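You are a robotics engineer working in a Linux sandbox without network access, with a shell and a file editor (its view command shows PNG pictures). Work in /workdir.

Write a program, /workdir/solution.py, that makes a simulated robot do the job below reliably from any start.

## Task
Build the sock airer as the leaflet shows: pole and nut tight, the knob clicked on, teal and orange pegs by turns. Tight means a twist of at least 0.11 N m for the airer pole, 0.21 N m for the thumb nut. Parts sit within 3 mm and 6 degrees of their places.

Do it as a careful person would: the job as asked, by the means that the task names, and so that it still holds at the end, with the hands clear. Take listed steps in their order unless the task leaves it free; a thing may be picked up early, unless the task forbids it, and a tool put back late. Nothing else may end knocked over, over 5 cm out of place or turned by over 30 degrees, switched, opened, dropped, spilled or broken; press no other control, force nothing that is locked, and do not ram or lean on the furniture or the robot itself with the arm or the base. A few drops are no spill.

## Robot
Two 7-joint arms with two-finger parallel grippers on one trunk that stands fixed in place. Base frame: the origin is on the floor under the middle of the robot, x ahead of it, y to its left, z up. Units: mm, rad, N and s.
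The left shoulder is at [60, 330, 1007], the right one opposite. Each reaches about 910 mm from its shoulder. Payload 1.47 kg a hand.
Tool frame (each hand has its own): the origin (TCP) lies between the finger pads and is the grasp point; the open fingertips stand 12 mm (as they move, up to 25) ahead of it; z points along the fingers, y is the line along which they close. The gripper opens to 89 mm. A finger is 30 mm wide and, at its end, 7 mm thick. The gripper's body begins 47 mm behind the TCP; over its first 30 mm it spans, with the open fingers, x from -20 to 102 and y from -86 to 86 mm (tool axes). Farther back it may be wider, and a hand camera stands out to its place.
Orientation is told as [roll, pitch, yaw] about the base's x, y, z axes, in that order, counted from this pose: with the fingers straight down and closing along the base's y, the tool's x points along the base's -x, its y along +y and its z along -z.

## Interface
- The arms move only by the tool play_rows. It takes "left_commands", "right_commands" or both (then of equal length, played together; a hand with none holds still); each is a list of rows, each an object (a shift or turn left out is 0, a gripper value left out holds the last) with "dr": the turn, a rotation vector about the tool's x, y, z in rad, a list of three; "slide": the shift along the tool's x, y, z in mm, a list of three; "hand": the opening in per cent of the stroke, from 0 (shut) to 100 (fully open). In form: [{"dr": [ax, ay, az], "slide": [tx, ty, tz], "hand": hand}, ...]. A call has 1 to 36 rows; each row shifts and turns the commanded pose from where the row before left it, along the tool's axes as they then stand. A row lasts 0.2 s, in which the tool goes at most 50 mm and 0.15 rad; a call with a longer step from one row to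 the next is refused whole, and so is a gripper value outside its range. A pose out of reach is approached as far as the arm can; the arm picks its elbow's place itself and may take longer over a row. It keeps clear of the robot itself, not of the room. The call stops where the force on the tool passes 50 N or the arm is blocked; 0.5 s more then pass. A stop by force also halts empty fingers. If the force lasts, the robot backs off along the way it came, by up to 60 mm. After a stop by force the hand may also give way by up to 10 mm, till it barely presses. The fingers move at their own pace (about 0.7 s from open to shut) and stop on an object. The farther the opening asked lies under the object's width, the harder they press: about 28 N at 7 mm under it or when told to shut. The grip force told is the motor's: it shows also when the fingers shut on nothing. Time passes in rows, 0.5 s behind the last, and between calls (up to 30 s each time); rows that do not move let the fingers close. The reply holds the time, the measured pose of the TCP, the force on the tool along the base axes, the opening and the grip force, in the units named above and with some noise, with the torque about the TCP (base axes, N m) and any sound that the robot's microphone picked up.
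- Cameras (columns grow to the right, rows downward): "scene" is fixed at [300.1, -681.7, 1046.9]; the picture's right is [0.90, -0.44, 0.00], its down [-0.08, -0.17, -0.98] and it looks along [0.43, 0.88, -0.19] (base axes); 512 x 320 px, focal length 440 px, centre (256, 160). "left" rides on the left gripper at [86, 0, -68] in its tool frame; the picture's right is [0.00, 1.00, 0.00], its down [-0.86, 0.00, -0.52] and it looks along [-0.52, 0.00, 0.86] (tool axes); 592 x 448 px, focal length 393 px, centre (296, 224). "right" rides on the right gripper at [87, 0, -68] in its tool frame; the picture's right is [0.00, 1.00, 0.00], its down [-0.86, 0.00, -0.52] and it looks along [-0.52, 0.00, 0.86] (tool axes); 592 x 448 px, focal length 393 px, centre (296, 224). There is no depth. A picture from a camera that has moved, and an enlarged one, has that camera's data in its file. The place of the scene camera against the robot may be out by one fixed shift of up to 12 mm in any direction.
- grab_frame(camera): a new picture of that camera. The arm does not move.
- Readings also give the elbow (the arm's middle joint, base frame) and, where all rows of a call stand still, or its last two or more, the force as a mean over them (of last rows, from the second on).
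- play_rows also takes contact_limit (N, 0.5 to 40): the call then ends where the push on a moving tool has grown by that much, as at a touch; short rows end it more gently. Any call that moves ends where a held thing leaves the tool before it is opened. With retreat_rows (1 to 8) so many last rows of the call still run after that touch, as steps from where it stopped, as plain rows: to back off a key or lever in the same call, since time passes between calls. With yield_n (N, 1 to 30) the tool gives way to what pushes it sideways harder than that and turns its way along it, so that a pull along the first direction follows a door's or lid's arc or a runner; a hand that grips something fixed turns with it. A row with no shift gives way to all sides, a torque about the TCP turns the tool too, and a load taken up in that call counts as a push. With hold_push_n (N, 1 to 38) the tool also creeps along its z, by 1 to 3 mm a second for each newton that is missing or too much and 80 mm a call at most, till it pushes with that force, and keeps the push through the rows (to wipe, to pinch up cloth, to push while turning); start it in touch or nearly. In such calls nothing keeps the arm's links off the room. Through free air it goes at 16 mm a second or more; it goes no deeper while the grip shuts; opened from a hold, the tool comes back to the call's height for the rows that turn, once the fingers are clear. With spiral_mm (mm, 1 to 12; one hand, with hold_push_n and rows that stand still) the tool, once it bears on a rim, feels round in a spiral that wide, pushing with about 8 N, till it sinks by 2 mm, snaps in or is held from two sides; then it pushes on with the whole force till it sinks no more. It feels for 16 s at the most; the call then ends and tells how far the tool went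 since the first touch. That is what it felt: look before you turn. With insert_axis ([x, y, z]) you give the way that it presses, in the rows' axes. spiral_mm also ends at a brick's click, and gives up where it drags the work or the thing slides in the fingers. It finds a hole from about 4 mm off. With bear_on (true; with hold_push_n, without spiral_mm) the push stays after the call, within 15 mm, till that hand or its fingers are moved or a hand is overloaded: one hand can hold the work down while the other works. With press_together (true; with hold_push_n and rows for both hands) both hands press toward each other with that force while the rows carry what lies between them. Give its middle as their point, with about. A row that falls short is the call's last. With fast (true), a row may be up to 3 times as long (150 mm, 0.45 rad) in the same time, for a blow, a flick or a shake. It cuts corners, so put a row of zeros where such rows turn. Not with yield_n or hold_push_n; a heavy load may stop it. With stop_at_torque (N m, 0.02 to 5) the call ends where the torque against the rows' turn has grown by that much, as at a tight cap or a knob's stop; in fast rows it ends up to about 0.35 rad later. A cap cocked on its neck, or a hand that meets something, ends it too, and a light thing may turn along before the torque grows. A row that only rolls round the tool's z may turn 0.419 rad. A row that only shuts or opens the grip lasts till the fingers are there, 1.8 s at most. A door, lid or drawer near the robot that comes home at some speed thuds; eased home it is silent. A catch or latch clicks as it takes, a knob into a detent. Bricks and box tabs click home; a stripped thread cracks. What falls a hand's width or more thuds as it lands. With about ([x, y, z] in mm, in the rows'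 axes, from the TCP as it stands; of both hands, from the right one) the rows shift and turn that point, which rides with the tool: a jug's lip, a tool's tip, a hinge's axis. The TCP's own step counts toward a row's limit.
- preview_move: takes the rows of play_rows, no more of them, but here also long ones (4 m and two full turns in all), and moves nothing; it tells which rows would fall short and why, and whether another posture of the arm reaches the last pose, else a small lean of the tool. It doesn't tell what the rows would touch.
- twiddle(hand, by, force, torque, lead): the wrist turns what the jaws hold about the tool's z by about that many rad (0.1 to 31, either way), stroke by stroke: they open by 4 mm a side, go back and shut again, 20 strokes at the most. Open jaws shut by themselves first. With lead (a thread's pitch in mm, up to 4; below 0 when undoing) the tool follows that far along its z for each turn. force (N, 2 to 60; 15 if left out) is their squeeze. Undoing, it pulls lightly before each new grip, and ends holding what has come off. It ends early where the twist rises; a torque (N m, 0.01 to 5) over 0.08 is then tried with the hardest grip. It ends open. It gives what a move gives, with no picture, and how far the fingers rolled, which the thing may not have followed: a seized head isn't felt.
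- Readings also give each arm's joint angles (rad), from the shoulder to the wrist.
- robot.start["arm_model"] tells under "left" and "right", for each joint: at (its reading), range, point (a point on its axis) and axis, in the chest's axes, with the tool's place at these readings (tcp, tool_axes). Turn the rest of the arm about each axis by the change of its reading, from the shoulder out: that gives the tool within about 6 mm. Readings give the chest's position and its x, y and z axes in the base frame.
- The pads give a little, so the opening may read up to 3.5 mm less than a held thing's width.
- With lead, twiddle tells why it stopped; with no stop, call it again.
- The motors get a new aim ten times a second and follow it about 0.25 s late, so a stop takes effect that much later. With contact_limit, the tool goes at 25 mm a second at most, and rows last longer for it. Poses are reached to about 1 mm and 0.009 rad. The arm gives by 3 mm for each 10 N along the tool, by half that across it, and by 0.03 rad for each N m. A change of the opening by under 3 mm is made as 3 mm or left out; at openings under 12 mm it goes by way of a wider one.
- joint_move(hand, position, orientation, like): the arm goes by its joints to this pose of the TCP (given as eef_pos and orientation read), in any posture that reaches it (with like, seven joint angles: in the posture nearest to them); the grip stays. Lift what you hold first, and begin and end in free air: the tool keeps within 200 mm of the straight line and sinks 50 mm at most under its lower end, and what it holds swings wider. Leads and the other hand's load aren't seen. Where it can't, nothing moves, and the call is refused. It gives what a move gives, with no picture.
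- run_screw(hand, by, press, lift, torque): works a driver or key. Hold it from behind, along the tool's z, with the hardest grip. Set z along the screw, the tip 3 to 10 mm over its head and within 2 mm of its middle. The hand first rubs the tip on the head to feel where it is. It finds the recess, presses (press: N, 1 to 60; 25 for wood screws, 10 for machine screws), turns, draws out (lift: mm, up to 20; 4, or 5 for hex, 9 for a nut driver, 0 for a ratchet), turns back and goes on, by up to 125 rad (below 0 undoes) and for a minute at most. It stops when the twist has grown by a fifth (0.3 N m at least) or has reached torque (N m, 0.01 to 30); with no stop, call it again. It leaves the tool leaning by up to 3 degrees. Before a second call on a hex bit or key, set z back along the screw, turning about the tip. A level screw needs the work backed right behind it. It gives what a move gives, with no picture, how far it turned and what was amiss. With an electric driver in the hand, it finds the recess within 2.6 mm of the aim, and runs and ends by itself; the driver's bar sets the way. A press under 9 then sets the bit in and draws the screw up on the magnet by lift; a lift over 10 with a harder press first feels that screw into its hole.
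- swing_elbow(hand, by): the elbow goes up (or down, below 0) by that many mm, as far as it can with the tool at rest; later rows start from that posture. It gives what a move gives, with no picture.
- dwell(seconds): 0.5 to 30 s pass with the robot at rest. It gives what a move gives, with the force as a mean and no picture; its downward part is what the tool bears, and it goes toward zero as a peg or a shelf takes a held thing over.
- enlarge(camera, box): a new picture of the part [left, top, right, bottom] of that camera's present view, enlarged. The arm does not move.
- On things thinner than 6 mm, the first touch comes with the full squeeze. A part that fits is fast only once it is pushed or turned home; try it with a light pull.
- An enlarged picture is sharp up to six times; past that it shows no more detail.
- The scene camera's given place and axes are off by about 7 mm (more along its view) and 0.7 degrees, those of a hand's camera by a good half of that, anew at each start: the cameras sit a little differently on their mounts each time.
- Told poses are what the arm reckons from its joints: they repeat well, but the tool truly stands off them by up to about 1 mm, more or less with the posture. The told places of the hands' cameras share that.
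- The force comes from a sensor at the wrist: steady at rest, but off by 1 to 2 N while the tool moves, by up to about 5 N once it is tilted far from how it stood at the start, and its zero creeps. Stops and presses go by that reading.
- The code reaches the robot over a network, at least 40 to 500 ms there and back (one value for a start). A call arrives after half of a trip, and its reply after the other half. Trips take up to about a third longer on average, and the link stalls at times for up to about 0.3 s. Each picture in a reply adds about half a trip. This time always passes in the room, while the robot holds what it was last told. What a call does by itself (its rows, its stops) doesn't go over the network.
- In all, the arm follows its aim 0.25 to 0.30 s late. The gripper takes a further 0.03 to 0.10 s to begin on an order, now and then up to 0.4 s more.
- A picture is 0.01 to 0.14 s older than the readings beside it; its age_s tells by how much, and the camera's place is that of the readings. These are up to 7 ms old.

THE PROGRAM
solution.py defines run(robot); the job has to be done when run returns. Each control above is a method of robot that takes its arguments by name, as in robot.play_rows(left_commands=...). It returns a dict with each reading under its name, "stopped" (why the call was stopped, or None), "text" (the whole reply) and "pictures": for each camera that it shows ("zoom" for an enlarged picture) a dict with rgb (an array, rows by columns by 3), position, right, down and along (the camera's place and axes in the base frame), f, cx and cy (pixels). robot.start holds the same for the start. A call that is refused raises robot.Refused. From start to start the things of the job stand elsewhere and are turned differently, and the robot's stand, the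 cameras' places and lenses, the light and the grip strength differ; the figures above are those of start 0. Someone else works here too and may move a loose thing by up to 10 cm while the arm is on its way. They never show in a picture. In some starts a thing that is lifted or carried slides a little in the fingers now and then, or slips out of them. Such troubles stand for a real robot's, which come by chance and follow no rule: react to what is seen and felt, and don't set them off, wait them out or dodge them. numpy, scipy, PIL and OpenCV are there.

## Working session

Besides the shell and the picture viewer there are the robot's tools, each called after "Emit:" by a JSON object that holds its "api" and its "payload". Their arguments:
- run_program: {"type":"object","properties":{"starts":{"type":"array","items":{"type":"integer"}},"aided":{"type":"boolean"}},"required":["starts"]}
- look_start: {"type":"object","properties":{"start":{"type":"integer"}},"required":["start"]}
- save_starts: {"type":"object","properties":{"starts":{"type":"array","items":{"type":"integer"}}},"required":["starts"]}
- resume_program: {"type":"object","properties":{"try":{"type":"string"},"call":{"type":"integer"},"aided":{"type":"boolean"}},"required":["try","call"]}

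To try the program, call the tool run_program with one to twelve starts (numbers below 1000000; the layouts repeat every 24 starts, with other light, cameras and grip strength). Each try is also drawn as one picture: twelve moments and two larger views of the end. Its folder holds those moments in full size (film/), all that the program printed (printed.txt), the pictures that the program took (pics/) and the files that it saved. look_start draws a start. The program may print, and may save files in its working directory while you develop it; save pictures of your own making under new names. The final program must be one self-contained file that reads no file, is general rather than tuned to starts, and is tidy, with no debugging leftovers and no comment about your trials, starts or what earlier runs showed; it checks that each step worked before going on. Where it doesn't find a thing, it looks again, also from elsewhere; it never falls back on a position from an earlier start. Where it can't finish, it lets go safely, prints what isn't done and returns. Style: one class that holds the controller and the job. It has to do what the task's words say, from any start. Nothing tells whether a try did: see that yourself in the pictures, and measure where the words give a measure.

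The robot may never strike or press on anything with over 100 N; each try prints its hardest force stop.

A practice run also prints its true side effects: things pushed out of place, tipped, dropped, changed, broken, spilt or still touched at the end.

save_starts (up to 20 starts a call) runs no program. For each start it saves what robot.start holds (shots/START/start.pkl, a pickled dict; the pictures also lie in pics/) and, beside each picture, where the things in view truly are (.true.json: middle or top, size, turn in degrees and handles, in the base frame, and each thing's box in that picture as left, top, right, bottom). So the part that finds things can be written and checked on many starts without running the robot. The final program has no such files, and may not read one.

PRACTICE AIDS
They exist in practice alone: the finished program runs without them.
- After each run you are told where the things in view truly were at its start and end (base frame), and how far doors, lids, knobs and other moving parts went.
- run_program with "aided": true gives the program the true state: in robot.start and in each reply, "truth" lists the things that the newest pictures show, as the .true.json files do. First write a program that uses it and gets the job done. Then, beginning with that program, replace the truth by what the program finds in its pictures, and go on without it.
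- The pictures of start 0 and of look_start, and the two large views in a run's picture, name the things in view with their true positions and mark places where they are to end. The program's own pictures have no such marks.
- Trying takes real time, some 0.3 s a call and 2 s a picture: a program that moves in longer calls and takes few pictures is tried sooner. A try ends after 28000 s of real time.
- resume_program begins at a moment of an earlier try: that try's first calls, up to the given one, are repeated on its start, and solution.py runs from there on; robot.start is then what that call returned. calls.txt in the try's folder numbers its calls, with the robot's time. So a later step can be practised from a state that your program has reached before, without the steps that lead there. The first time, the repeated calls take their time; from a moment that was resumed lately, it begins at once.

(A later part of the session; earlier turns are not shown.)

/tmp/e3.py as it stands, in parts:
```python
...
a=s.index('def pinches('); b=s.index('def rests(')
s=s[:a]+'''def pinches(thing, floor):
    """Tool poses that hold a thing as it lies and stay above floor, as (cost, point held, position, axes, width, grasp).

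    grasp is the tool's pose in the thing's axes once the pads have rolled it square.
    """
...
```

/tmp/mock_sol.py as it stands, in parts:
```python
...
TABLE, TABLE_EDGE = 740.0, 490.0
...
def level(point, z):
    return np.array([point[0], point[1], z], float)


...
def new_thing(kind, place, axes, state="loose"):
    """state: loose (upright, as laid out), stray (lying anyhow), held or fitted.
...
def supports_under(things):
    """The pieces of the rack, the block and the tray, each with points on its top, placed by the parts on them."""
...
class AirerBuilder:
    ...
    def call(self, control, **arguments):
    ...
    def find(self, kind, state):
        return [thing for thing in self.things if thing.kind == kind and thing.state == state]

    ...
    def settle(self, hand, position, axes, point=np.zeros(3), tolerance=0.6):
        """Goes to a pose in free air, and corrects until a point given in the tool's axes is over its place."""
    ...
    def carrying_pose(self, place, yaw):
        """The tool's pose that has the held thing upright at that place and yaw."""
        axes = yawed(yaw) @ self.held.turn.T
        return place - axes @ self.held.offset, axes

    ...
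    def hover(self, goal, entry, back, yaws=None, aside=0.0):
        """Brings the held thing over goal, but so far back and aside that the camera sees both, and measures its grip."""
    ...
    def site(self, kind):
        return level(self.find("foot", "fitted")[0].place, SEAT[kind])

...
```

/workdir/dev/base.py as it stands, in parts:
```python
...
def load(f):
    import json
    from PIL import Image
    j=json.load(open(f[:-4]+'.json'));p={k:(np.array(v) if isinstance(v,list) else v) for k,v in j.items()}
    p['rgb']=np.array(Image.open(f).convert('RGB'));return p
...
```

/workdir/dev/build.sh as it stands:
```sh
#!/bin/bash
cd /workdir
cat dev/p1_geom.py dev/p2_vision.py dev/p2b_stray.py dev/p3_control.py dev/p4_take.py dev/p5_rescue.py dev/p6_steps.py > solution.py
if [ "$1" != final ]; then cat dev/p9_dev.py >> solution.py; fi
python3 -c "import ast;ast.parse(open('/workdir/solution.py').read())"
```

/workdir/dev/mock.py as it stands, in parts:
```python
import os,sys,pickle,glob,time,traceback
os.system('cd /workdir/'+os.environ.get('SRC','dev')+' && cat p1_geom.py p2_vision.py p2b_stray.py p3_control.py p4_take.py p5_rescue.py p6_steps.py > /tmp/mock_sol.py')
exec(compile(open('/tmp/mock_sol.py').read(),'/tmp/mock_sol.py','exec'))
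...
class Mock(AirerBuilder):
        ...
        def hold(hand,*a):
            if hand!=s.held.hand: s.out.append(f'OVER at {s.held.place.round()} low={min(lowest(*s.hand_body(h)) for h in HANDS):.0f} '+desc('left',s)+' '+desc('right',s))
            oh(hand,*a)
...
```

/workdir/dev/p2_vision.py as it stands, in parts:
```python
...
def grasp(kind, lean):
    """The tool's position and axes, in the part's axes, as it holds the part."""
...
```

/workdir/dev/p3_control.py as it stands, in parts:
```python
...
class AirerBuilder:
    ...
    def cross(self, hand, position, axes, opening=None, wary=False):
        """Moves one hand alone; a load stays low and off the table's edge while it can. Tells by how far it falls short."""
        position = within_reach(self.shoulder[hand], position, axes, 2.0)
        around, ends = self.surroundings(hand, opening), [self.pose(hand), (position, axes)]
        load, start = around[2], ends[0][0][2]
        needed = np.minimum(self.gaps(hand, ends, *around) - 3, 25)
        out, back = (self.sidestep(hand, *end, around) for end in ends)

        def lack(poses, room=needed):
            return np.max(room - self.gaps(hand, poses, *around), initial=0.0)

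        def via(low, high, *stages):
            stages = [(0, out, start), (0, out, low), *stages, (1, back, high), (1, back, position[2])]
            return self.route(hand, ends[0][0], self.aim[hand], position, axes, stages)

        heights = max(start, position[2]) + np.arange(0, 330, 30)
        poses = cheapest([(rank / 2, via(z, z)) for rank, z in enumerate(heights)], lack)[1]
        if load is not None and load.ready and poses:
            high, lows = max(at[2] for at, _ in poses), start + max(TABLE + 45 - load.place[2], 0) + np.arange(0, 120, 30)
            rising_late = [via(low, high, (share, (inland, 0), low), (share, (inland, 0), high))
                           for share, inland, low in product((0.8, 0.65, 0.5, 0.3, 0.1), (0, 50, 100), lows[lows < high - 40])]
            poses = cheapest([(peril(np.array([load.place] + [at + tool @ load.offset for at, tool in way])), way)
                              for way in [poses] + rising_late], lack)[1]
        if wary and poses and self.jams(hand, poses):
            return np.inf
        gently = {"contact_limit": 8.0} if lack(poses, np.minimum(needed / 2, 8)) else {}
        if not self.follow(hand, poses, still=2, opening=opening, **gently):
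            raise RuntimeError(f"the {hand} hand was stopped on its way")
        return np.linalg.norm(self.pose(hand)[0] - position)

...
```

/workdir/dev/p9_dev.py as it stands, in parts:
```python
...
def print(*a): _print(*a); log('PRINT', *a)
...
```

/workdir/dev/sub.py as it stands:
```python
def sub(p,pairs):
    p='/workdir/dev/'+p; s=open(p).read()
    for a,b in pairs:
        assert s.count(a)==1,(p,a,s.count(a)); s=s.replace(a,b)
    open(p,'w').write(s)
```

```bash
cd /workdir; sed -n 144,145p dev/p2_vision.py; python - <<'E' > /tmp/body.txt
import pickle
L=pickle.load(open('/workdir/dev/layouts.pkl','rb'))[338%24]
print("LAY =",[(k,[round(float(x),1) for x in p],a.round(4).tolist()) for k,p,a in L])
print('''b.things = [new_thing(k, p, np.array(a)) for k, p, a in LAY]
b.supports = supports_under(b.things)
foot, pole = b.find("foot", "loose")[0], b.find("pole", "loose")[0]
foot.place, foot.state = np.array([659., 190, TABLE]), "fitted"
ways = b.ways("pole", b.site("pole")); print(ways)
lean = min(w for w in ways if w[1][0] == H)[1][1]
b.hold(H, pole, *grasp("pole", lean)); pole.ready, pole.home = True, None
b.call("dwell", seconds=0.5)
jams = b.jams
def told(*a):
    r = jams(*a); print("JAMS", r); return r
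b.jams = told
b.sight_held = lambda: True
yaw = b.hover(b.site("pole"), 772.0, 10.0, aside=100.0)
b.settle(H, *b.carrying_pose(level(b.site("pole"), 800), yaw), pole.offset)
print("pole at", pole.place)''')
E
python dev/probe.py < /tmp/body.txt
```

```text
        width=10.0, play=26.0, bite=120.0, leans=(0.65, 0.8, 0.9, 1.0)),
    "bush": turned_part(
```

Emit:
{"api": "resume_program", "payload": {"try": "053_start338", "call": 268}}

```text
start 338: the program crashed; ended at 809 s after 15 calls; force stops 0; side effects: airer pole is still touched; picture: runs/062_start338/film.png
truly, at the start (base frame, mm): airer foot middle [762.0, 229.0, 756.0], turned -56.0 degrees; bearing bush middle [825.0, -53.0, 753.0], turned -75.0 degrees; airer hub middle [618.0, 45.0, 752.0], turned -58.0 degrees; airer arm middle [547.0, 449.0, 762.0], turned -90.0 degrees; dolly peg middle [678.0, -131.0, 781.0], turned -80.0 degrees; airer arm middle [588.0, 449.0, 762.0], turned -90.0 degrees; dolly peg middle [685.0, -170.0, 781.0], turned -80.0 degrees; airer arm middle [630.0, 449.0, 762.0], turned -90.0 degrees; dolly peg middle [692.0, -210.0, 781.0], turned -80.0 degrees; airer arm middle [672.0, 448.0, 762.0], turned -90.0 degrees; dolly peg middle [717.0, -124.0, 781.0], turned -80.0 degrees; airer arm middle [714.0, 448.0, 762.0], turned -90.0 degrees; dolly peg middle [724.0, -163.0, 781.0], turned -80.0 degrees; airer arm middle [756.0, 448.0, 762.0], turned -90.0 degrees; dolly peg middle [731.0, -202.0, 781.0], turned -80.0 degrees; clamp disc middle [809.0, 10.0, 753.0], turned -75.0 degrees
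truly, at the end (base frame, mm): airer foot middle [659.0, 190.0, 756.0], turned -58.0 degrees; bearing bush middle [825.0, -53.0, 753.0], turned -75.0 degrees; airer hub middle [623.0, 25.0, 752.0], turned -60.0 degrees; airer arm middle [547.0, 449.0, 762.0], turned -90.0 degrees; dolly peg middle [678.0, -131.0, 781.0], turned -80.0 degrees; airer arm middle [588.0, 449.0, 762.0], turned -90.0 degrees; dolly peg middle [685.0, -170.0, 781.0], turned -80.0 degrees; airer arm middle [630.0, 449.0, 762.0], turned -90.0 degrees; dolly peg middle [692.0, -210.0, 781.0], turned -80.0 degrees; airer arm middle [672.0, 448.0, 762.0], turned -90.0 degrees; dolly peg middle [717.0, -124.0, 781.0], turned -80.0 degrees; airer arm middle [714.0, 448.0, 762.0], turned -90.0 degrees; dolly peg middle [724.0, -163.0, 781.0], turned -80.0 degrees; airer arm middle [756.0, 448.0, 762.0], turned -90.0 degrees; dolly peg middle [731.0, -202.0, 781.0], turned -80.0 degrees; clamp disc middle [809.0, 10.0, 753.0], turned -75.0 degrees
can: row 26 (row 26: joint 6, 7 at its end (1 is at the shoulder); short by 11.0 mm and 0.0 rad)'] None
play_rows9 [657.0, -349.0, 1058.0] [0.31, 0.32, -2.85] [2.95, -1.05, -1.67, 0.55, 1.59, -1.67, -3.06] [322.0, -327.0, 1148.0]
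    ['far as the arm can: row 1 (row 1: joint 6, 7 at its end (1 is at the shoulder); short by 3.0 mm and 0.035 rad)'] None
REF [540.0, -500.0, 1080.0] it found no way there; no
REF [540.0, -500.0, 1095.0] it found no way there; no
REF [540.0, -500.0, 1110.0] it found no way there; no
play_rows29 [664.0, -287.0, 1059.0] [0.26, 0.37, -2.78] [3.07, -1.06, -1.63, 0.49, 1.57, -1.64, -3.06] [321.0, -296.0, 1147.0]
    ['as the arm can: row 4 (row 4: joint 1, 6, 7 at its end (1 is at the shoulder); short by 22.0 mm and 0.035 rad)'] None
dwell0 [664.0, -288.0, 1058.0] [0.26, 0.37, -2.78] [3.07, -1.06, -1.63, 0.49, 1.57, -1.64, -3.06] [321.0, -296.0, 1147.0]
play_rows27 [661.0, -188.0, 1035.0] [0.21, 0.42, -2.7] [3.07, -1.09, -1.58, 0.76, 1.61, -1.56, -2.85] [323.0, -297.0, 1143.0]
    ['s far as the arm can: row 6 (row 6: joint 1 at its end (1 is at the shoulder); short by 15.0 mm and 0.017 rad)'] None
play_rows29 [661.0, -184.0, 1034.0] [0.2, 0.43, -2.71] [3.05, -1.09, -1.58, 0.81, 1.6, -1.55, -2.81] [323.0, -301.0, 1143.0]
    ['d as far as the arm can: row 1 (row 1: joint 1 at its end (1 is at the shoulder); short by 9.0 mm and 0.0 rad)'] None
play_rows28 [659.0, -179.0, 1031.0] [0.2, 0.43, -2.71] [3.06, -1.09, -1.58, 0.82, 1.6, -1.55, -2.79] [323.0, -300.0, 1143.0]
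    [' as far as the arm can: row 1 (row 1: joint 1 at its end (1 is at the shoulder); short by 10.0 mm and 0.0 rad)'] None
play_rows28 [659.0, -175.0, 1030.0] [0.2, 0.43, -2.71] [3.06, -1.09, -1.58, 0.82, 1.6, -1.55, -2.78] [323.0, -298.0, 1142.0]
    [' as far as the arm can: row 1 (row 1: joint 1 at its end (1 is at the shoulder); short by 11.0 mm and 0.0 rad)'] None
Traceback (most recent call last):
  File "solution.py", line 2017, in run
    b.settle(H, *b.carrying_pose(level(b.site("pole"), 800), yaw), pole.offset)
    ~~~~~~~~^^^^^^^^^^^^^^^^^^^^^^^^^^^^^^^^^^^^^^^^^^^^^^^^^^^^^^^^^^^^^^^^^^^
  File "solution.py", line 963, in settle
    raise RuntimeError(f"the {hand} hand doesn't reach its place")
RuntimeError: the right hand doesn't reach its place
```

```bash
cd /workdir; head -6 runs/062_start338/printed.txt | sed 's/np.float64//g' | cut -c1-330
```

```text
start [624.0, -34.0, 980.0] [1.2, 0.65, -0.94] [2.4, -0.9, -1.9, 2.27, -0.22, -0.51, -1.64] [271.0, -454.0, 1177.0]
[((1.232595164407831e-30), ('left', 0.65)), ((1.232595164407831e-30), ('right', 0.65)), ((1.5), ('left', 0.8)), ((1.5), ('right', 0.8)), ((3.0), ('left', 0.9)), ((3.0), ('right', 0.9)), ((4.5), ('left', 1.0)), ((4.5), ('right', 1.0))]
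dwell0 [624.0, -34.0, 980.0] [1.2, 0.65, -0.94] [2.4, -0.9, -1.9, 2.27, -0.22, -0.51, -1.64] [271.0, -454.0, 1177.0]
JAMS True
play_rows34 [668.0, -338.0, 1059.0] [0.36, 0.34, -2.73] [2.88, -1.08, -1.53, 0.72, 1.48, -1.65, -3.05] [322.0, -347.0, 1148.0]
    ['ar as the arm can: row 26 (row 26: joint 6, 7 at its end (1 is at the shoulder); short by 11.0 mm and 0.0 rad)'] None
```

```bash
cd /workdir/dev; python - <<'E'
exec(open('/workdir/dev/sub.py').read())
sub('p3_control.py',[
('''        """Moves one hand alone; a load stays low and off the table's edge while it can. Tells by how far it falls short."""
''','''        """Moves one hand alone; a load stays low and off the table's edge while it can. Tells by how far it falls short.

        Routes with a part that had fallen are previewed; a wary hand stays where it is if all of them jam the arm.
        """
'''),
('''        def via(low, high, *stages):
''','''        def jammed(poses):
            return load is not None and load.home is None and len(poses) > 0 and self.jams(hand, poses)

        def via(low, high, *stages):
'''),
('''enumerate(heights)], lack)[1]
        if load is not None and load.ready and poses:
''','''enumerate(heights)], lambda way: lack(way) + 8 * jammed(way))[1]
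        stuck = jammed(poses)
        if stuck and wary:
            return np.inf
        if load is not None and load.ready and poses and not stuck:
'''),
('''for way in [poses] + rising_late], lack)[1]
        if wary and poses and self.jams(hand, poses):
            return np.inf
''','''for way in [poses] + rising_late], lambda way: np.inf if jammed(way) else lack(way))[1] or poses
'''),
])
E
grep -n "def cheapest" -A12 p1_geom.py; cd ..; python dev/probe.py < /tmp/body.txt; sed -i 's/; print(ways)//' solution.py
```

```text
170:def cheapest(options, surcharge):
171-    """Of pairs (cost, option), the one that costs least together with its surcharge, which is slow to work out."""
172-    best = np.inf, None
173-    for cost, option in sorted(options, key=lambda pair: pair[0]):
174-        if cost >= best[0]:
175-            break
176-        best = min(best, (cost + surcharge(option), option), key=lambda pair: pair[0])
177-    return best
```

Emit:
{"api": "resume_program", "payload": {"try": "053_start338", "call": 268}}

```text
start 338: the program ran to its end; ended at 826 s after 78 calls; force stops 0; side effects: airer pole is still touched; picture: runs/063_start338/film.png
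truly, at the start (base frame, mm): airer foot middle [762.0, 229.0, 756.0], turned -56.0 degrees; bearing bush middle [825.0, -53.0, 753.0], turned -75.0 degrees; airer hub middle [618.0, 45.0, 752.0], turned -58.0 degrees; airer arm middle [547.0, 449.0, 762.0], turned -90.0 degrees; dolly peg middle [678.0, -131.0, 781.0], turned -80.0 degrees; airer arm middle [588.0, 449.0, 762.0], turned -90.0 degrees; dolly peg middle [685.0, -170.0, 781.0], turned -80.0 degrees; airer arm middle [630.0, 449.0, 762.0], turned -90.0 degrees; dolly peg middle [692.0, -210.0, 781.0], turned -80.0 degrees; airer arm middle [672.0, 448.0, 762.0], turned -90.0 degrees; dolly peg middle [717.0, -124.0, 781.0], turned -80.0 degrees; airer arm middle [714.0, 448.0, 762.0], turned -90.0 degrees; dolly peg middle [724.0, -163.0, 781.0], turned -80.0 degrees; airer arm middle [756.0, 448.0, 762.0], turned -90.0 degrees; dolly peg middle [731.0, -202.0, 781.0], turned -80.0 degrees; clamp disc middle [809.0, 10.0, 753.0], turned -75.0 degrees
truly, at the end (base frame, mm): airer foot middle [659.0, 190.0, 756.0], turned -58.0 degrees; bearing bush middle [825.0, -53.0, 753.0], turned -75.0 degrees; airer hub middle [623.0, 25.0, 752.0], turned -60.0 degrees; airer arm middle [547.0, 449.0, 762.0], turned -90.0 degrees; dolly peg middle [678.0, -131.0, 781.0], turned -80.0 degrees; airer arm middle [588.0, 449.0, 762.0], turned -90.0 degrees; dolly peg middle [685.0, -170.0, 781.0], turned -80.0 degrees; airer arm middle [630.0, 449.0, 762.0], turned -90.0 degrees; dolly peg middle [692.0, -210.0, 781.0], turned -80.0 degrees; airer arm middle [672.0, 448.0, 762.0], turned -90.0 degrees; dolly peg middle [717.0, -124.0, 781.0], turned -80.0 degrees; airer arm middle [714.0, 448.0, 762.0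], turned -90.0 degrees; dolly peg middle [724.0, -163.0, 781.0], turned -80.0 degrees; airer arm middle [756.0, 448.0, 762.0], turned -90.0 degrees; dolly peg middle [731.0, -202.0, 781.0], turned -80.0 degrees; clamp disc middle [809.0, 10.0, 753.0], turned -75.0 degrees
start [624.0, -34.0, 980.0] [1.2, 0.65, -0.94] [2.4, -0.9, -1.9, 2.27, -0.22, -0.51, -1.64] [271.0, -454.0, 1177.0]
dwell0 [624.0, -34.0, 980.0] [1.2, 0.65, -0.94] [2.4, -0.9, -1.9, 2.27, -0.22, -0.51, -1.64] [271.0, -454.0, 1177.0]
JAMS True
JAMS True
JAMS True
JAMS True
JAMS True
JAMS True
JAMS True
JAMS True
JAMS False
JAMS False
JAMS True
JAMS True
JAMS True
JAMS True
JAMS True
JAMS True
JAMS True
JAMS True
JAMS True
JAMS True
JAMS True
JAMS True
JAMS True
JAMS True
JAMS True
JAMS True
JAMS True
JAMS True
JAMS True
JAMS True
JAMS True
JAMS True
JAMS True
JAMS True
JAMS True
JAMS True
JAMS True
JAMS True
JAMS True
JAMS True
JAMS True
JAMS True
JAMS True
JAMS True
JAMS True
JAMS True
JAMS True
JAMS True
JAMS True
JAMS True
JAMS True
JAMS True
JAMS True
JAMS True
JAMS True
JAMS True
JAMS True
JAMS True
JAMS True
JAMS True
JAMS True
JAMS True
JAMS True
JAMS True
JAMS True
JAMS True
JAMS True
JAMS True
JAMS True
JAMS False
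play_rows34 [687.0, 86.0, 1208.0] [0.0, 0.65, -2.42] [0.82, 0.87, -1.07, 0.49, 1.04, 1.36, -0.34] [258.0, -186.0, 1176.0]
play_rows14 [714.0, 104.0, 931.0] [0.0, 0.65, -2.43] [1.12, 0.98, -0.9, 1.24, 1.19, 0.72, -0.74] [211.0, -113.0, 1144.0]
dwell0 [714.0, 104.0, 932.0] [0.0, 0.65, -2.43] [1.12, 0.98, -0.9, 1.24, 1.19, 0.72, -0.74] [211.0, -113.0, 1144.0]
play_rows8 [656.0, 188.0, 950.0] [0.0, 0.65, -2.43] [1.28, 1.0, -0.97, 1.21, 1.11, 0.72, -0.52] [176.0, -90.0, 1140.0]
play_rows3 [655.0, 187.0, 950.0] [0.0, 0.65, -2.43] [1.29, 1.0, -0.97, 1.21, 1.11, 0.72, -0.52] [175.0, -91.0, 1142.0]
pole at [658.61455461 190.03842806 800.82510962]
```

```bash
cd /workdir; sed -n '/    def jams/,/    def parking/p' dev/p3_control.py | sed -n '/    def cross/,$p'; timeout 280 python dev/tsite.py 2 9; timeout 250 python dev/fuzz.py 200 224; dev/build.sh final; mkdir -p bak10; cp solution.py dev/p[0-9]*.py bak10/; python -m pyflakes solution.py 2>&1 | head; grep -c "^class " solution.py; grep -n "open(\|pickle\|truth\|import os" solution.py; awk 'length>135' solution.py | wc -l; tail -3 solution.py; diff <(cat bak9/solution.py) solution.py | grep -c '^[<>]'
```

```text
    def cross(self, hand, position, axes, opening=None, wary=False):
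        """Moves one hand alone; a load stays low and off the table's edge while it can. Tells by how far it falls short.

        Routes with a part that had fallen are previewed; a wary hand stays where it is if all of them jam the arm.
        """
        position = within_reach(self.shoulder[hand], position, axes, 2.0)
        around, ends = self.surroundings(hand, opening), [self.pose(hand), (position, axes)]
        load, start = around[2], ends[0][0][2]
        needed = np.minimum(self.gaps(hand, ends, *around) - 3, 25)
        out, back = (self.sidestep(hand, *end, around) for end in ends)

        def lack(poses, room=needed):
            return np.max(room - self.gaps(hand, poses, *around), initial=0.0)

        def jammed(poses):
            return load is not None and load.home is None and len(poses) > 0 and self.jams(hand, poses)

        def via(low, high, *stages):
            stages = [(0, out, start), (0, out, low), *stages, (1, back, high), (1, back, position[2])]
            return self.route(hand, ends[0][0], self.aim[hand], position, axes, stages)

        heights = max(start, position[2]) + np.arange(0, 330, 30)
        poses = cheapest([(rank / 2, via(z, z)) for rank, z in enumerate(heights)], lambda way: lack(way) + 8 * jammed(way))[1]
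        stuck = jammed(poses)
        if stuck and wary:
            return np.inf
        if load is not None and load.ready and poses and not stuck:
            high, lows = max(at[2] for at, _ in poses), start + max(TABLE + 45 - load.place[2], 0) + np.arange(0, 120, 30)
            rising_late = [via(low, high, (share, (inland, 0), low), (share, (inland, 0), high))
                           for share, inland, low in product((0.8, 0.65, 0.5, 0.3, 0.1), (0, 50, 100), lows[lows < high - 40])]
            poses = cheapest([(peril(np.array([load.place] + [at + tool @ load.offset for at, tool in way])), way)
                              for way in [poses] + rising_late], lambda way: np.inf if jammed(way) else lack(way))[1] or poses
        gently = {"contact_limit": 8.0} if lack(poses, np.minimum(needed / 2, 8)) else {}
        if not self.follow(hand, poses, still=2, opening=opening, **gently):
            raise RuntimeError(f"the {hand} hand was stopped on its way")
        return np.linalg.norm(self.pose(hand)[0] - position)

    def parking(self, hand):
2 [660 190] lrrlllllllrrlrrlllr cpu33 hover[718 108]
9 [660 200] llrrlllllllrllrlllll cpu39 hover[719 118]
{'oot': 0.01, 'ole': 0.12, 'ush': 0.68, 'hub': 1.46, 'arm': 6.34, 'isc': 1.12, 'nut': 1.44, 'nob': 1.1, 'peg': 8.36}
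220 L18 teal peg [792 174] t87 -> no hand can get at the part cpu=2 
ok 23 of 24
python3.13: No module named pyflakes
1
0

def run(robot):
    AirerBuilder(robot).build()
59
```

Emit:
{"api": "run_program", "payload": {"starts": [360,361,362,363,364,365,366,367,368,369,370,371]}}

```text
start 360: the program ran to its end; ended at 1351 s after 482 calls; force stops 0; side effects: none; picture: runs/064_start360/film.png
truly, at the start (base frame, mm): airer foot middle [732.0, 185.0, 756.0], turned -97.0 degrees; bearing bush middle [795.0, -60.0, 753.0], turned -78.0 degrees; airer hub middle [614.0, -10.0, 752.0], turned -104.0 degrees; airer arm middle [555.0, 367.0, 762.0], turned -86.0 degrees; dolly peg middle [650.0, -127.0, 781.0], turned -106.0 degrees; airer arm middle [597.0, 370.0, 762.0], turned -86.0 degrees; dolly peg middle [639.0, -165.0, 781.0], turned -106.0 degrees; airer arm middle [639.0, 372.0, 762.0], turned -86.0 degrees; dolly peg middle [628.0, -204.0, 781.0], turned -106.0 degrees; airer arm middle [681.0, 375.0, 762.0], turned -86.0 degrees; dolly peg middle [689.0, -137.0, 781.0], turned -106.0 degrees; airer arm middle [723.0, 378.0, 762.0], turned -86.0 degrees; dolly peg middle [678.0, -176.0, 781.0], turned -106.0 degrees; airer arm middle [765.0, 381.0, 762.0], turned -86.0 degrees; dolly peg middle [667.0, -214.0, 781.0], turned -106.0 degrees; clamp disc middle [781.0, 4.0, 753.0], turned -78.0 degrees
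truly, at the end (base frame, mm): airer foot middle [662.0, 180.0, 756.0], turned -98.0 degrees; airer hub middle [662.0, 179.0, 885.0], turned -102.0 degrees; airer arm middle [729.0, 201.0, 895.0], turned 18.0 degrees; dolly peg middle [638.0, 67.0, 889.0], turned -90.0 degrees; airer arm middle [714.0, 132.0, 894.0], turned -43.0 degrees; dolly peg middle [747.0, 102.0, 889.0], turned -109.0 degrees; airer arm middle [647.0, 110.0, 894.0], turned -102.0 degrees; dolly peg middle [771.0, 214.0, 890.0], turned -89.0 degrees; airer arm middle [677.0, 248.0, 895.0], turned 78.0 degrees; dolly peg middle [553.0, 145.0, 889.0], turned -98.0 degrees; airer arm middle [610.0, 227.0, 894.0], turned 138.0 degrees; dolly peg middle [578.0, 256.0, 890.0], turned -66.0 degrees; airer arm middle [595.0, 158.0, 894.0], turned -162.0 degrees; dolly peg middle [686.0, 291.0, 891.0], turned -33.0 degrees; clamp disc middle [662.0, 180.0, 914.0], turned -90.0 degrees; thumb nut middle [662.0, 180.0, 926.0], turned -129.0 degrees
The sock airer is built.

start 361: the program ran to its end; ended at 1559 s after 511 calls; force stops 0; side effects: none; picture: runs/064_start361/film.png
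truly, at the start (base frame, mm): airer foot middle [713.0, 174.0, 756.0], turned -121.0 degrees; bearing bush middle [803.0, -143.0, 753.0], turned -73.0 degrees; airer hub middle [650.0, -17.0, 752.0], turned -90.0 degrees; airer arm middle [543.0, 414.0, 762.0], turned -99.0 degrees; dolly peg middle [651.0, -112.0, 781.0], turned -92.0 degrees; airer arm middle [585.0, 407.0, 762.0], turned -99.0 degrees; dolly peg middle [650.0, -152.0, 781.0], turned -92.0 degrees; airer arm middle [626.0, 401.0, 762.0], turned -99.0 degrees; dolly peg middle [649.0, -192.0, 781.0], turned -92.0 degrees; airer arm middle [668.0, 394.0, 762.0], turned -99.0 degrees; dolly peg middle [691.0, -114.0, 781.0], turned -92.0 degrees; airer arm middle [709.0, 388.0, 762.0], turned -99.0 degrees; dolly peg middle [690.0, -154.0, 781.0], turned -92.0 degrees; airer arm middle [751.0, 381.0, 762.0], turned -99.0 degrees; dolly peg middle [689.0, -194.0, 781.0], turned -92.0 degrees; clamp disc middle [784.0, -81.0, 753.0], turned -73.0 degrees
truly, at the end (base frame, mm): airer foot middle [662.0, 189.0, 756.0], turned -119.0 degrees; airer hub middle [662.0, 189.0, 885.0], turned -41.0 degrees; airer arm middle [609.0, 235.0, 894.0], turned 138.0 degrees; dolly peg middle [577.0, 265.0, 889.0], turned -80.0 degrees; airer arm middle [715.0, 142.0, 894.0], turned -41.0 degrees; dolly peg middle [683.0, 302.0, 890.0], turned -20.0 degrees; airer arm middle [728.0, 211.0, 895.0], turned 19.0 degrees; dolly peg middle [642.0, 75.0, 889.0], turned -48.0 degrees; airer arm middle [675.0, 257.0, 894.0], turned 79.0 degrees; dolly peg middle [749.0, 114.0, 889.0], turned -100.0 degrees; airer arm middle [649.0, 119.0, 894.0], turned -100.0 degrees; dolly peg middle [770.0, 226.0, 890.0],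 turned -64.0 degrees; airer arm middle [595.0, 165.0, 894.0], turned -161.0 degrees; dolly peg middle [553.0, 150.0, 889.0], turned -69.0 degrees; clamp disc middle [661.0, 189.0, 914.0], turned -106.0 degrees; airer pole middle [662.0, 189.0, 851.0], turned -40.0 degrees
Setback while trying to place the foot: the foot slipped out of the fingers.
Setback while trying to place the foot: the fingers missed the foot.
The sock airer is built.

start 362: the program ran to its end; ended at 1423 s after 454 calls; force stops 0; side effects: none; picture: runs/064_start362/film.png
truly, at the start (base frame, mm): airer foot middle [762.0, 229.0, 756.0], turned -56.0 degrees; bearing bush middle [825.0, -53.0, 753.0], turned -75.0 degrees; airer hub middle [618.0, 45.0, 752.0], turned -58.0 degrees; airer arm middle [547.0, 449.0, 762.0], turned -90.0 degrees; dolly peg middle [678.0, -131.0, 781.0], turned -80.0 degrees; airer arm middle [588.0, 449.0, 762.0], turned -90.0 degrees; dolly peg middle [685.0, -170.0, 781.0], turned -80.0 degrees; airer arm middle [630.0, 449.0, 762.0], turned -90.0 degrees; dolly peg middle [692.0, -210.0, 781.0], turned -80.0 degrees; airer arm middle [672.0, 448.0, 762.0], turned -90.0 degrees; dolly peg middle [717.0, -124.0, 781.0], turned -80.0 degrees; airer arm middle [714.0, 448.0, 762.0], turned -90.0 degrees; dolly peg middle [724.0, -163.0, 781.0], turned -80.0 degrees; airer arm middle [756.0, 448.0, 762.0], turned -90.0 degrees; dolly peg middle [731.0, -202.0, 781.0], turned -80.0 degrees; clamp disc middle [809.0, 10.0, 753.0], turned -75.0 degrees
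truly, at the end (base frame, mm): airer foot middle [661.0, 190.0, 756.0], turned -61.0 degrees; airer hub middle [662.0, 190.0, 885.0], turned -40.0 degrees; airer arm middle [728.0, 214.0, 896.0], turned 20.0 degrees; dolly peg middle [770.0, 229.0, 892.0], turned -85.0 degrees; airer arm middle [608.0, 236.0, 895.0], turned 139.0 degrees; dolly peg middle [749.0, 116.0, 889.0], turned -49.0 degrees; airer arm middle [674.0, 259.0, 896.0], turned 80.0 degrees; dolly peg middle [643.0, 77.0, 889.0], turned 5.0 degrees; airer arm middle [650.0, 120.0, 894.0], turned -100.0 degrees; dolly peg middle [682.0, 303.0, 893.0], turned -64.0 degrees; airer arm middle [716.0, 145.0, 894.0], turned -40.0 degrees; dolly peg middle [575.0, 264.0, 890.0], turned -26.0 degrees; airer arm middle [596.0, 166.0, 894.0], turned -160.0 degrees; dolly peg middle [554.0, 151.0, 889.0], turned -72.0 degrees; clamp disc middle [661.0, 190.0, 914.0], turned -83.0 degrees; airer pole middle [661.0, 190.0, 851.0], turned -47.0 degrees
The sock airer is built.

start 363: the program ran to its end; ended at 1999 s after 684 calls; force stops 0; side effects: none; picture: runs/064_start363/film.png
truly, at the start (base frame, mm): airer foot middle [718.0, 206.0, 756.0], turned -59.0 degrees; bearing bush middle [825.0, -120.0, 753.0], turned -95.0 degrees; airer hub middle [677.0, 36.0, 752.0], turned -72.0 degrees; airer arm middle [577.0, 430.0, 762.0], turned -98.0 degrees; dolly peg middle [650.0, -104.0, 781.0], turned -56.0 degrees; airer arm middle [618.0, 424.0, 762.0], turned -98.0 degrees; dolly peg middle [673.0, -137.0, 781.0], turned -56.0 degrees; airer arm middle [660.0, 419.0, 762.0], turned -98.0 degrees; dolly peg middle [695.0, -171.0, 781.0], turned -56.0 degrees; airer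 arm middle [702.0, 413.0, 762.0], turned -98.0 degrees; dolly peg middle [684.0, -82.0, 781.0], turned -56.0 degrees; airer arm middle [743.0, 407.0, 762.0], turned -98.0 degrees; dolly peg middle [706.0, -115.0, 781.0], turned -56.0 degrees; airer arm middle [785.0, 402.0, 762.0], turned -98.0 degrees; dolly peg middle [728.0, -148.0, 781.0], turned -56.0 degrees; clamp disc middle [830.0, -55.0, 753.0], turned -95.0 degrees
truly, at the end (base frame, mm): airer foot middle [662.0, 190.0, 756.0], turned -61.0 degrees; airer hub middle [661.0, 189.0, 885.0], turned -46.0 degrees; airer arm middle [712.0, 140.0, 894.0], turned -44.0 degrees; dolly peg middle [582.0, 272.0, 889.0], turned -17.0 degrees; airer arm middle [729.0, 206.0, 894.0], turned 14.0 degrees; dolly peg middle [744.0, 109.0, 889.0], turned 50.0 degrees; airer arm middle [680.0, 257.0, 895.0], turned 74.0 degrees; dolly peg middle [630.0, 78.0, 889.0], turned 31.0 degrees; airer arm middle [642.0, 121.0, 894.0], turned -106.0 degrees; dolly peg middle [693.0, 300.0, 890.0], turned -68.0 degrees; airer arm middle [593.0, 173.0, 894.0], turned -167.0 degrees; dolly peg middle [773.0, 217.0, 889.0], turned -30.0 degrees; airer arm middle [613.0, 240.0, 894.0], turned 134.0 degrees; dolly peg middle [549.0, 163.0, 889.0], turned 72.0 degrees; clamp disc middle [662.0, 189.0, 914.0], turned -97.0 degrees; airer pole middle [662.0, 190.0, 851.0], turned -64.0 degrees
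Setback while trying to fit the bush: the fingers missed the bush.
Setback while trying to fit the arms: the arm slipped out of the fingers.
Setback while trying to fit the arms: no hand can get at the part.
The sock airer is built.

start 364: the program ran to its end; ended at 1342 s after 449 calls; force stops 0; side effects: none; picture: runs/064_start364/film.png
truly, at the start (base frame, mm): airer foot middle [714.0, 235.0, 756.0], turned -98.0 degrees; bearing bush middle [824.0, -127.0, 753.0], turned -96.0 degrees; airer hub middle [660.0, 46.0, 752.0], turned -112.0 degrees; airer arm middle [574.0, 493.0, 762.0], turned -95.0 degrees; dolly peg middle [644.0, -147.0, 781.0], turned -58.0 degrees; airer arm middle [616.0, 489.0, 762.0], turned -95.0 degrees; dolly peg middle [665.0, -181.0, 781.0], turned -58.0 degrees; airer arm middle [657.0, 485.0, 762.0], turned -95.0 degrees; dolly peg middle [686.0, -215.0, 781.0], turned -58.0 degrees; airer arm middle [699.0, 481.0, 762.0], turned -95.0 degrees; dolly peg middle [678.0, -126.0, 781.0], turned -58.0 degrees; airer arm middle [741.0, 478.0, 762.0], turned -95.0 degrees; dolly peg middle [699.0, -160.0, 781.0], turned -58.0 degrees; airer arm middle [783.0, 474.0, 762.0], turned -95.0 degrees; dolly peg middle [720.0, -194.0, 781.0], turned -58.0 degrees; clamp disc middle [831.0, -62.0, 753.0], turned -96.0 degrees
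truly, at the end (base frame, mm): airer foot middle [660.0, 190.0, 756.0], turned -103.0 degrees; bearing bush middle [660.0, 190.0, 868.0], turned -107.0 degrees; airer hub middle [660.0, 190.0, 885.0], turned -107.0 degrees; airer arm middle [612.0, 242.0, 894.0], turned 133.0 degrees; dolly peg middle [582.0, 274.0, 889.0], turned -17.0 degrees; airer arm middle [729.0, 206.0, 895.0], turned 13.0 degrees; dolly peg middle [739.0, 106.0, 889.0], turned -54.0 degrees; airer arm middle [680.0, 258.0, 895.0], turned 73.0 degrees; dolly peg middle [627.0, 80.0, 889.0], turned -8.0 degrees; airer arm middle [640.0, 123.0, 894.0], turned -107.0 degrees; dolly peg middle [692.0, 300.0, 890.0], turned -60.0 degrees; airer arm middle [592.0, 174.0, 894.0], turned -167.0 degrees; dolly peg middle [771.0, 216.0, 890.0], turned -21.0 degrees; airer arm middle [709.0, 139.0, 894.0], turned -47.0 degrees; dolly peg middle [549.0, 164.0, 889.0], turned -77.0 degrees; clamp disc middle [659.0, 190.0, 914.0], turned -101.0 degrees
The sock airer is built.

start 365: the program ran to its end; ended at 1297 s after 476 calls; force stops 0; side effects: none; picture: runs/064_start365/film.png
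truly, at the start (base frame, mm): airer foot middle [716.0, 162.0, 756.0], turned -60.0 degrees; bearing bush middle [778.0, -68.0, 753.0], turned -91.0 degrees; airer hub middle [688.0, 2.0, 752.0], turned -73.0 degrees; airer arm middle [582.0, 464.0, 762.0], turned -68.0 degrees; dolly peg middle [629.0, -99.0, 781.0], turned -66.0 degrees; airer arm middle [621.0, 479.0, 762.0], turned -68.0 degrees; dolly peg middle [645.0, -135.0, 781.0], turned -66.0 degrees; airer arm middle [660.0, 495.0, 762.0], turned -68.0 degrees; dolly peg middle [661.0, -172.0, 781.0], turned -66.0 degrees; airer arm middle [699.0, 510.0, 762.0], turned -68.0 degrees; dolly peg middle [665.0, -83.0, 781.0], turned -66.0 degrees; airer arm middle [738.0, 526.0, 762.0], turned -68.0 degrees; dolly peg middle [682.0, -119.0, 781.0], turned -66.0 degrees; airer arm middle [777.0, 541.0, 762.0], turned -68.0 degrees; dolly peg middle [698.0, -156.0, 781.0], turned -66.0 degrees; clamp disc middle [779.0, -3.0, 753.0], turned -91.0 degrees
truly, at the end (base frame, mm): airer foot middle [661.0, 189.0, 756.0], turned -59.0 degrees; airer hub middle [662.0, 189.0, 885.0], turned -38.0 degrees; airer arm middle [717.0, 146.0, 894.0], turned -38.0 degrees; dolly peg middle [647.0, 75.0, 889.0], turned -54.0 degrees; airer arm middle [607.0, 233.0, 895.0], turned 142.0 degrees; dolly peg middle [556.0, 146.0, 890.0], turned -5.0 degrees; airer arm middle [653.0, 120.0, 894.0], turned -97.0 degrees; dolly peg middle [768.0, 232.0, 889.0], turned -8.0 degrees; airer arm middle [672.0, 259.0, 895.0], turned 82.0 degrees; dolly peg middle [753.0, 118.0, 889.0], turned -32.0 degrees; airer arm middle [597.0, 163.0, 895.0], turned -158.0 degrees; dolly peg middle [572.0, 261.0, 890.0], turned -64.0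 degrees; airer arm middle [727.0, 216.0, 894.0], turned 22.0 degrees; dolly peg middle [677.0, 303.0, 890.0], turned -23.0 degrees; clamp disc middle [661.0, 189.0, 914.0], turned -83.0 degrees; airer pole middle [661.0, 189.0, 851.0], turned -63.0 degrees
The sock airer is built.

start 366: the program ran to its end; ended at 1319 s after 459 calls; force stops 0; side effects: none; picture: runs/064_start366/film.png
truly, at the start (base frame, mm): airer foot middle [731.0, 236.0, 756.0], turned -85.0 degrees; bearing bush middle [854.0, -93.0, 753.0], turned -80.0 degrees; airer hub middle [659.0, -7.0, 752.0], turned -122.0 degrees; airer arm middle [585.0, 486.0, 762.0], turned -78.0 degrees; dolly peg middle [666.0, -128.0, 781.0], turned -87.0 degrees; airer arm middle [626.0, 494.0, 762.0], turned -78.0 degrees; dolly peg middle [667.0, -168.0, 781.0], turned -87.0 degrees; airer arm middle [668.0, 503.0, 762.0], turned -78.0 degrees; dolly peg middle [669.0, -208.0, 781.0], turned -87.0 degrees; airer arm middle [709.0, 511.0, 762.0], turned -78.0 degrees; dolly peg middle [706.0, -126.0, 781.0], turned -87.0 degrees; airer arm middle [750.0, 519.0, 762.0], turned -78.0 degrees; dolly peg middle [707.0, -166.0, 781.0], turned -87.0 degrees; airer arm middle [791.0, 528.0, 762.0], turned -78.0 degrees; dolly peg middle [709.0, -206.0, 781.0], turned -87.0 degrees; clamp disc middle [843.0, -29.0, 753.0], turned -80.0 degrees
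truly, at the end (base frame, mm): airer foot middle [662.0, 190.0, 756.0], turned -90.0 degrees; airer hub middle [663.0, 190.0, 885.0], turned -104.0 degrees; airer arm middle [679.0, 258.0, 896.0], turned 76.0 degrees; dolly peg middle [580.0, 269.0, 888.0], turned -49.0 degrees; airer arm middle [646.0, 121.0, 894.0], turned -104.0 degrees; dolly peg middle [689.0, 301.0, 892.0], turned -33.0 degrees; airer arm middle [713.0, 141.0, 894.0], turned -44.0 degrees; dolly peg middle [635.0, 77.0, 889.0], turned -52.0 degrees; airer arm middle [612.0, 238.0, 894.0], turned 136.0 degrees; dolly peg middle [746.0, 110.0, 889.0], turned -113.0 degrees; airer arm middle [595.0, 170.0, 894.0], turned -164.0 degrees; dolly peg middle [772.0, 222.0, 891.0], turned -59.0 degrees; airer arm middle [730.0, 209.0, 895.0], turned 16.0 degrees; dolly peg middle [553.0, 157.0, 889.0], turned -44.0 degrees; clamp disc middle [662.0, 190.0, 914.0], turned -89.0 degrees; airer pole middle [662.0, 190.0, 851.0], turned -51.0 degrees
The sock airer is built.

start 367: the program ran to its end; ended at 1309 s after 452 calls; force stops 0; side effects: none; picture: runs/064_start367/film.png
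truly, at the start (base frame, mm): airer foot middle [732.0, 170.0, 756.0], turned -96.0 degrees; bearing bush middle [791.0, -39.0, 753.0], turned -86.0 degrees; airer hub middle [666.0, 16.0, 752.0], turned -127.0 degrees; airer arm middle [585.0, 434.0, 762.0], turned -79.0 degrees; dolly peg middle [639.0, -110.0, 781.0], turned -72.0 degrees; airer arm middle [626.0, 443.0, 762.0], turned -79.0 degrees; dolly peg middle [651.0, -149.0, 781.0], turned -72.0 degrees; airer arm middle [667.0, 451.0, 762.0], turned -79.0 degrees; dolly peg middle [663.0, -187.0, 781.0], turned -72.0 degrees; airer arm middle [708.0, 459.0, 762.0], turned -79.0 degrees; dolly peg middle [677.0, -98.0, 781.0], turned -72.0 degrees; airer arm middle [750.0, 467.0, 762.0], turned -79.0 degrees; dolly peg middle [689.0, -136.0, 781.0], turned -72.0 degrees; airer arm middle [791.0, 475.0, 762.0], turned -79.0 degrees; dolly peg middle [701.0, -174.0, 781.0], turned -72.0 degrees; clamp disc middle [786.0, 25.0, 753.0], turned -86.0 degrees
truly, at the end (base frame, mm): airer foot middle [663.0, 189.0, 756.0], turned -96.0 degrees; bearing bush middle [663.0, 189.0, 868.0], turned -111.0 degrees; airer hub middle [663.0, 189.0, 885.0], turned -104.0 degrees; airer arm middle [680.0, 257.0, 894.0], turned 76.0 degrees; dolly peg middle [635.0, 76.0, 889.0], turned -58.0 degrees; airer arm middle [646.0, 120.0, 894.0], turned -104.0 degrees; dolly peg middle [552.0, 156.0, 889.0], turned -44.0 degrees; airer arm middle [714.0, 140.0, 894.0], turned -44.0 degrees; dolly peg middle [580.0, 268.0, 889.0], turned -30.0 degrees; airer arm middle [612.0, 237.0, 894.0], turned 136.0 degrees; dolly peg middle [746.0, 109.0, 889.0], turned -38.0 degrees; airer arm middle [595.0, 169.0, 894.0],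 turned -164.0 degrees; dolly peg middle [773.0, 221.0, 889.0], turned -10.0 degrees; airer arm middle [730.0, 208.0, 894.0], turned 16.0 degrees; dolly peg middle [690.0, 300.0, 889.0], turned -63.0 degrees; clamp disc middle [663.0, 189.0, 914.0], turned -97.0 degrees
The sock airer is built.

start 368: the program ran to its end; ended at 1321 s after 480 calls; force stops 0; side effects: none; picture: runs/064_start368/film.png
truly, at the start (base frame, mm): airer foot middle [734.0, 227.0, 756.0], turned -85.0 degrees; bearing bush middle [851.0, -39.0, 753.0], turned -89.0 degrees; airer hub middle [697.0, -14.0, 752.0], turned -62.0 degrees; airer arm middle [561.0, 484.0, 762.0], turned -68.0 degrees; dolly peg middle [677.0, -145.0, 781.0], turned -70.0 degrees; airer arm middle [600.0, 500.0, 762.0], turned -68.0 degrees; dolly peg middle [691.0, -183.0, 781.0], turned -70.0 degrees; airer arm middle [639.0, 515.0, 762.0], turned -68.0 degrees; dolly peg middle [704.0, -221.0, 781.0], turned -70.0 degrees; airer arm middle [678.0, 531.0, 762.0], turned -68.0 degrees; dolly peg middle [715.0, -132.0, 781.0], turned -70.0 degrees; airer arm middle [717.0, 547.0, 762.0], turned -68.0 degrees; dolly peg middle [728.0, -170.0, 781.0], turned -70.0 degrees; airer arm middle [756.0, 562.0, 762.0], turned -68.0 degrees; dolly peg middle [742.0, -207.0, 781.0], turned -70.0 degrees; clamp disc middle [850.0, 26.0, 753.0], turned -89.0 degrees
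truly, at the end (base frame, mm): airer foot middle [660.0, 190.0, 756.0], turned -89.0 degrees; airer hub middle [660.0, 190.0, 885.0], turned -42.0 degrees; airer arm middle [712.0, 143.0, 894.0], turned -42.0 degrees; dolly peg middle [769.0, 223.0, 889.0], turned -76.0 degrees; airer arm middle [608.0, 237.0, 894.0], turned 137.0 degrees; dolly peg middle [745.0, 113.0, 889.0], turned -40.0 degrees; airer arm middle [645.0, 121.0, 894.0], turned -103.0 degrees; dolly peg middle [635.0, 78.0, 889.0], turned 7.0 degrees; airer arm middle [675.0, 259.0, 894.0], turned 78.0 degrees; dolly peg middle [684.0, 303.0, 889.0], turned -19.0 degrees; airer arm middle [593.0, 169.0, 894.0], turned -162.0 degrees; dolly peg middle [575.0, 267.0, 889.0], turned -25.0 degrees; airer arm middle [727.0, 211.0, 894.0], turned 17.0 degrees; dolly peg middle [550.0, 156.0, 889.0], turned -44.0 degrees; clamp disc middle [660.0, 191.0, 914.0], turned -96.0 degrees; airer pole middle [660.0, 190.0, 851.0], turned -64.0 degrees
The sock airer is built.

start 369: the program ran to its end; ended at 1410 s after 474 calls; force stops 0; side effects: none; picture: runs/064_start369/film.png
truly, at the start (base frame, mm): airer foot middle [715.0, 234.0, 756.0], turned -76.0 degrees; bearing bush middle [828.0, 17.0, 753.0], turned -81.0 degrees; airer hub middle [594.0, 45.0, 752.0], turned -95.0 degrees; airer arm middle [575.0, 432.0, 762.0], turned -91.0 degrees; dolly peg middle [634.0, -130.0, 781.0], turned -61.0 degrees; airer arm middle [617.0, 432.0, 762.0], turned -91.0 degrees; dolly peg middle [653.0, -165.0, 781.0], turned -61.0 degrees; airer arm middle [659.0, 431.0, 762.0], turned -91.0 degrees; dolly peg middle [672.0, -200.0, 781.0], turned -61.0 degrees; airer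 arm middle [701.0, 430.0, 762.0], turned -91.0 degrees; dolly peg middle [669.0, -111.0, 781.0], turned -61.0 degrees; airer arm middle [743.0, 430.0, 762.0], turned -91.0 degrees; dolly peg middle [688.0, -146.0, 781.0], turned -61.0 degrees; airer arm middle [785.0, 429.0, 762.0], turned -91.0 degrees; dolly peg middle [708.0, -181.0, 781.0], turned -61.0 degrees; clamp disc middle [818.0, 81.0, 753.0], turned -81.0 degrees
truly, at the end (base frame, mm): airer foot middle [659.0, 200.0, 756.0], turned -80.0 degrees; airer hub middle [660.0, 200.0, 885.0], turned -99.0 degrees; airer arm middle [594.0, 175.0, 894.0], turned -160.0 degrees; dolly peg middle [641.0, 85.0, 889.0], turned -54.0 degrees; airer arm middle [714.0, 155.0, 894.0], turned -40.0 degrees; dolly peg middle [553.0, 160.0, 889.0], turned -41.0 degrees; airer arm middle [648.0, 130.0, 894.0], turned -99.0 degrees; dolly peg middle [572.0, 273.0, 888.0], turned -44.0 degrees; airer arm middle [672.0, 269.0, 895.0], turned 80.0 degrees; dolly peg middle [748.0, 126.0, 889.0], turned -25.0 degrees; airer arm middle [606.0, 245.0, 894.0], turned 140.0 degrees; dolly peg middle [767.0, 240.0, 891.0], turned -6.0 degrees; airer arm middle [725.0, 224.0, 895.0], turned 21.0 degrees; dolly peg middle [679.0, 312.0, 890.0], turned -59.0 degrees; clamp disc middle [659.0, 200.0, 914.0], turned -112.0 degrees; airer pole middle [659.0, 200.0, 851.0], turned -59.0 degrees
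The sock airer is built.

start 370: the program ran to its end; ended at 1322 s after 475 calls; force stops 0; side effects: none; picture: runs/064_start370/film.png
truly, at the start (base frame, mm): airer foot middle [711.0, 163.0, 756.0], turned -63.0 degrees; bearing bush middle [796.0, -61.0, 753.0], turned -81.0 degrees; airer hub middle [678.0, -20.0, 752.0], turned -84.0 degrees; airer arm middle [583.0, 402.0, 762.0], turned -58.0 degrees; dolly peg middle [654.0, -116.0, 781.0], turned -90.0 degrees; airer arm middle [619.0, 424.0, 762.0], turned -58.0 degrees; dolly peg middle [653.0, -156.0, 781.0], turned -90.0 degrees; airer arm middle [654.0, 446.0, 762.0], turned -58.0 degrees; dolly peg middle [653.0, -196.0, 781.0], turned -90.0 degrees; airer arm middle [690.0, 468.0, 762.0], turned -58.0 degrees; dolly peg middle [694.0, -116.0, 781.0], turned -90.0 degrees; airer arm middle [726.0, 490.0, 762.0], turned -58.0 degrees; dolly peg middle [693.0, -156.0, 781.0], turned -90.0 degrees; airer arm middle [762.0, 512.0, 762.0], turned -58.0 degrees; dolly peg middle [693.0, -196.0, 781.0], turned -90.0 degrees; clamp disc middle [786.0, 4.0, 753.0], turned -81.0 degrees
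truly, at the end (base frame, mm): airer foot middle [661.0, 189.0, 756.0], turned -61.0 degrees; airer hub middle [661.0, 189.0, 885.0], turned -44.0 degrees; airer arm middle [712.0, 140.0, 894.0], turned -43.0 degrees; dolly peg middle [634.0, 77.0, 889.0], turned -92.0 degrees; airer arm middle [610.0, 237.0, 894.0], turned 137.0 degrees; dolly peg middle [745.0, 109.0, 889.0], turned -102.0 degrees; airer arm middle [645.0, 121.0, 894.0], turned -103.0 degrees; dolly peg middle [771.0, 222.0, 889.0], turned -82.0 degrees; airer arm middle [677.0, 258.0, 894.0], turned 76.0 degrees; dolly peg middle [551.0, 157.0, 890.0], turned -100.0 degrees; airer arm middle [594.0, 170.0, 895.0], turned -164.0 degrees; dolly peg middle [577.0, 267.0, 888.0], turned -51.0 degrees; airer arm middle [728.0, 210.0, 894.0], turned 17.0 degrees; dolly peg middle [688.0, 301.0, 890.0], turned -35.0 degrees; clamp disc middle [661.0, 189.0, 914.0], turned -92.0 degrees; airer pole middle [661.0, 189.0, 851.0], turned -56.0 degrees
Setback while trying to fit the bush: the fingers missed the bush.
The sock airer is built.

start 371: the program ran to its end; ended at 1411 s after 459 calls; force stops 0; side effects: none; picture: runs/064_start371/film.png
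truly, at the start (base frame, mm): airer foot middle [753.0, 167.0, 756.0], turned -56.0 degrees; bearing bush middle [819.0, -58.0, 753.0], turned -100.0 degrees; airer hub middle [631.0, -17.0, 752.0], turned -63.0 degrees; airer arm middle [532.0, 341.0, 762.0], turned -83.0 degrees; dolly peg middle [688.0, -101.0, 781.0], turned -119.0 degrees; airer arm middle [574.0, 346.0, 762.0], turned -83.0 degrees; dolly peg middle [669.0, -136.0, 781.0], turned -119.0 degrees; airer arm middle [616.0, 352.0, 762.0], turned -83.0 degrees; dolly peg middle [650.0, -171.0, 781.0], turned -119.0 degrees; airer arm middle [657.0, 357.0, 762.0], turned -83.0 degrees; dolly peg middle [723.0, -120.0, 781.0], turned -119.0 degrees; airer arm middle [699.0, 362.0, 762.0], turned -83.0 degrees; dolly peg middle [704.0, -155.0, 781.0], turned -119.0 degrees; airer arm middle [741.0, 368.0, 762.0], turned -83.0 degrees; dolly peg middle [685.0, -190.0, 781.0], turned -119.0 degrees; clamp disc middle [831.0, 6.0, 753.0], turned -100.0 degrees
truly, at the end (base frame, mm): airer foot middle [662.0, 170.0, 756.0], turned -58.0 degrees; airer hub middle [662.0, 169.0, 885.0], turned -44.0 degrees; airer arm middle [730.0, 187.0, 895.0], turned 15.0 degrees; dolly peg middle [772.0, 199.0, 890.0], turned -95.0 degrees; airer arm middle [612.0, 218.0, 894.0], turned 136.0 degrees; dolly peg middle [745.0, 88.0, 889.0], turned -134.0 degrees; airer arm middle [644.0, 100.0, 894.0], turned -104.0 degrees; dolly peg middle [633.0, 58.0, 889.0], turned -143.0 degrees; airer arm middle [680.0, 237.0, 894.0], turned 75.0 degrees; dolly peg middle [691.0, 280.0, 890.0], turned -98.0 degrees; airer arm middle [713.0, 120.0, 894.0], turned -44.0 degrees; dolly peg middle [580.0, 249.0, 889.0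], turned -91.0 degrees; airer arm middle [594.0, 150.0, 894.0], turned -164.0 degrees; dolly peg middle [552.0, 138.0, 889.0], turned -45.0 degrees; clamp disc middle [662.0, 169.0, 914.0], turned -110.0 degrees; airer pole middle [662.0, 170.0, 851.0], turned -74.0 degrees
The sock airer is built.
```

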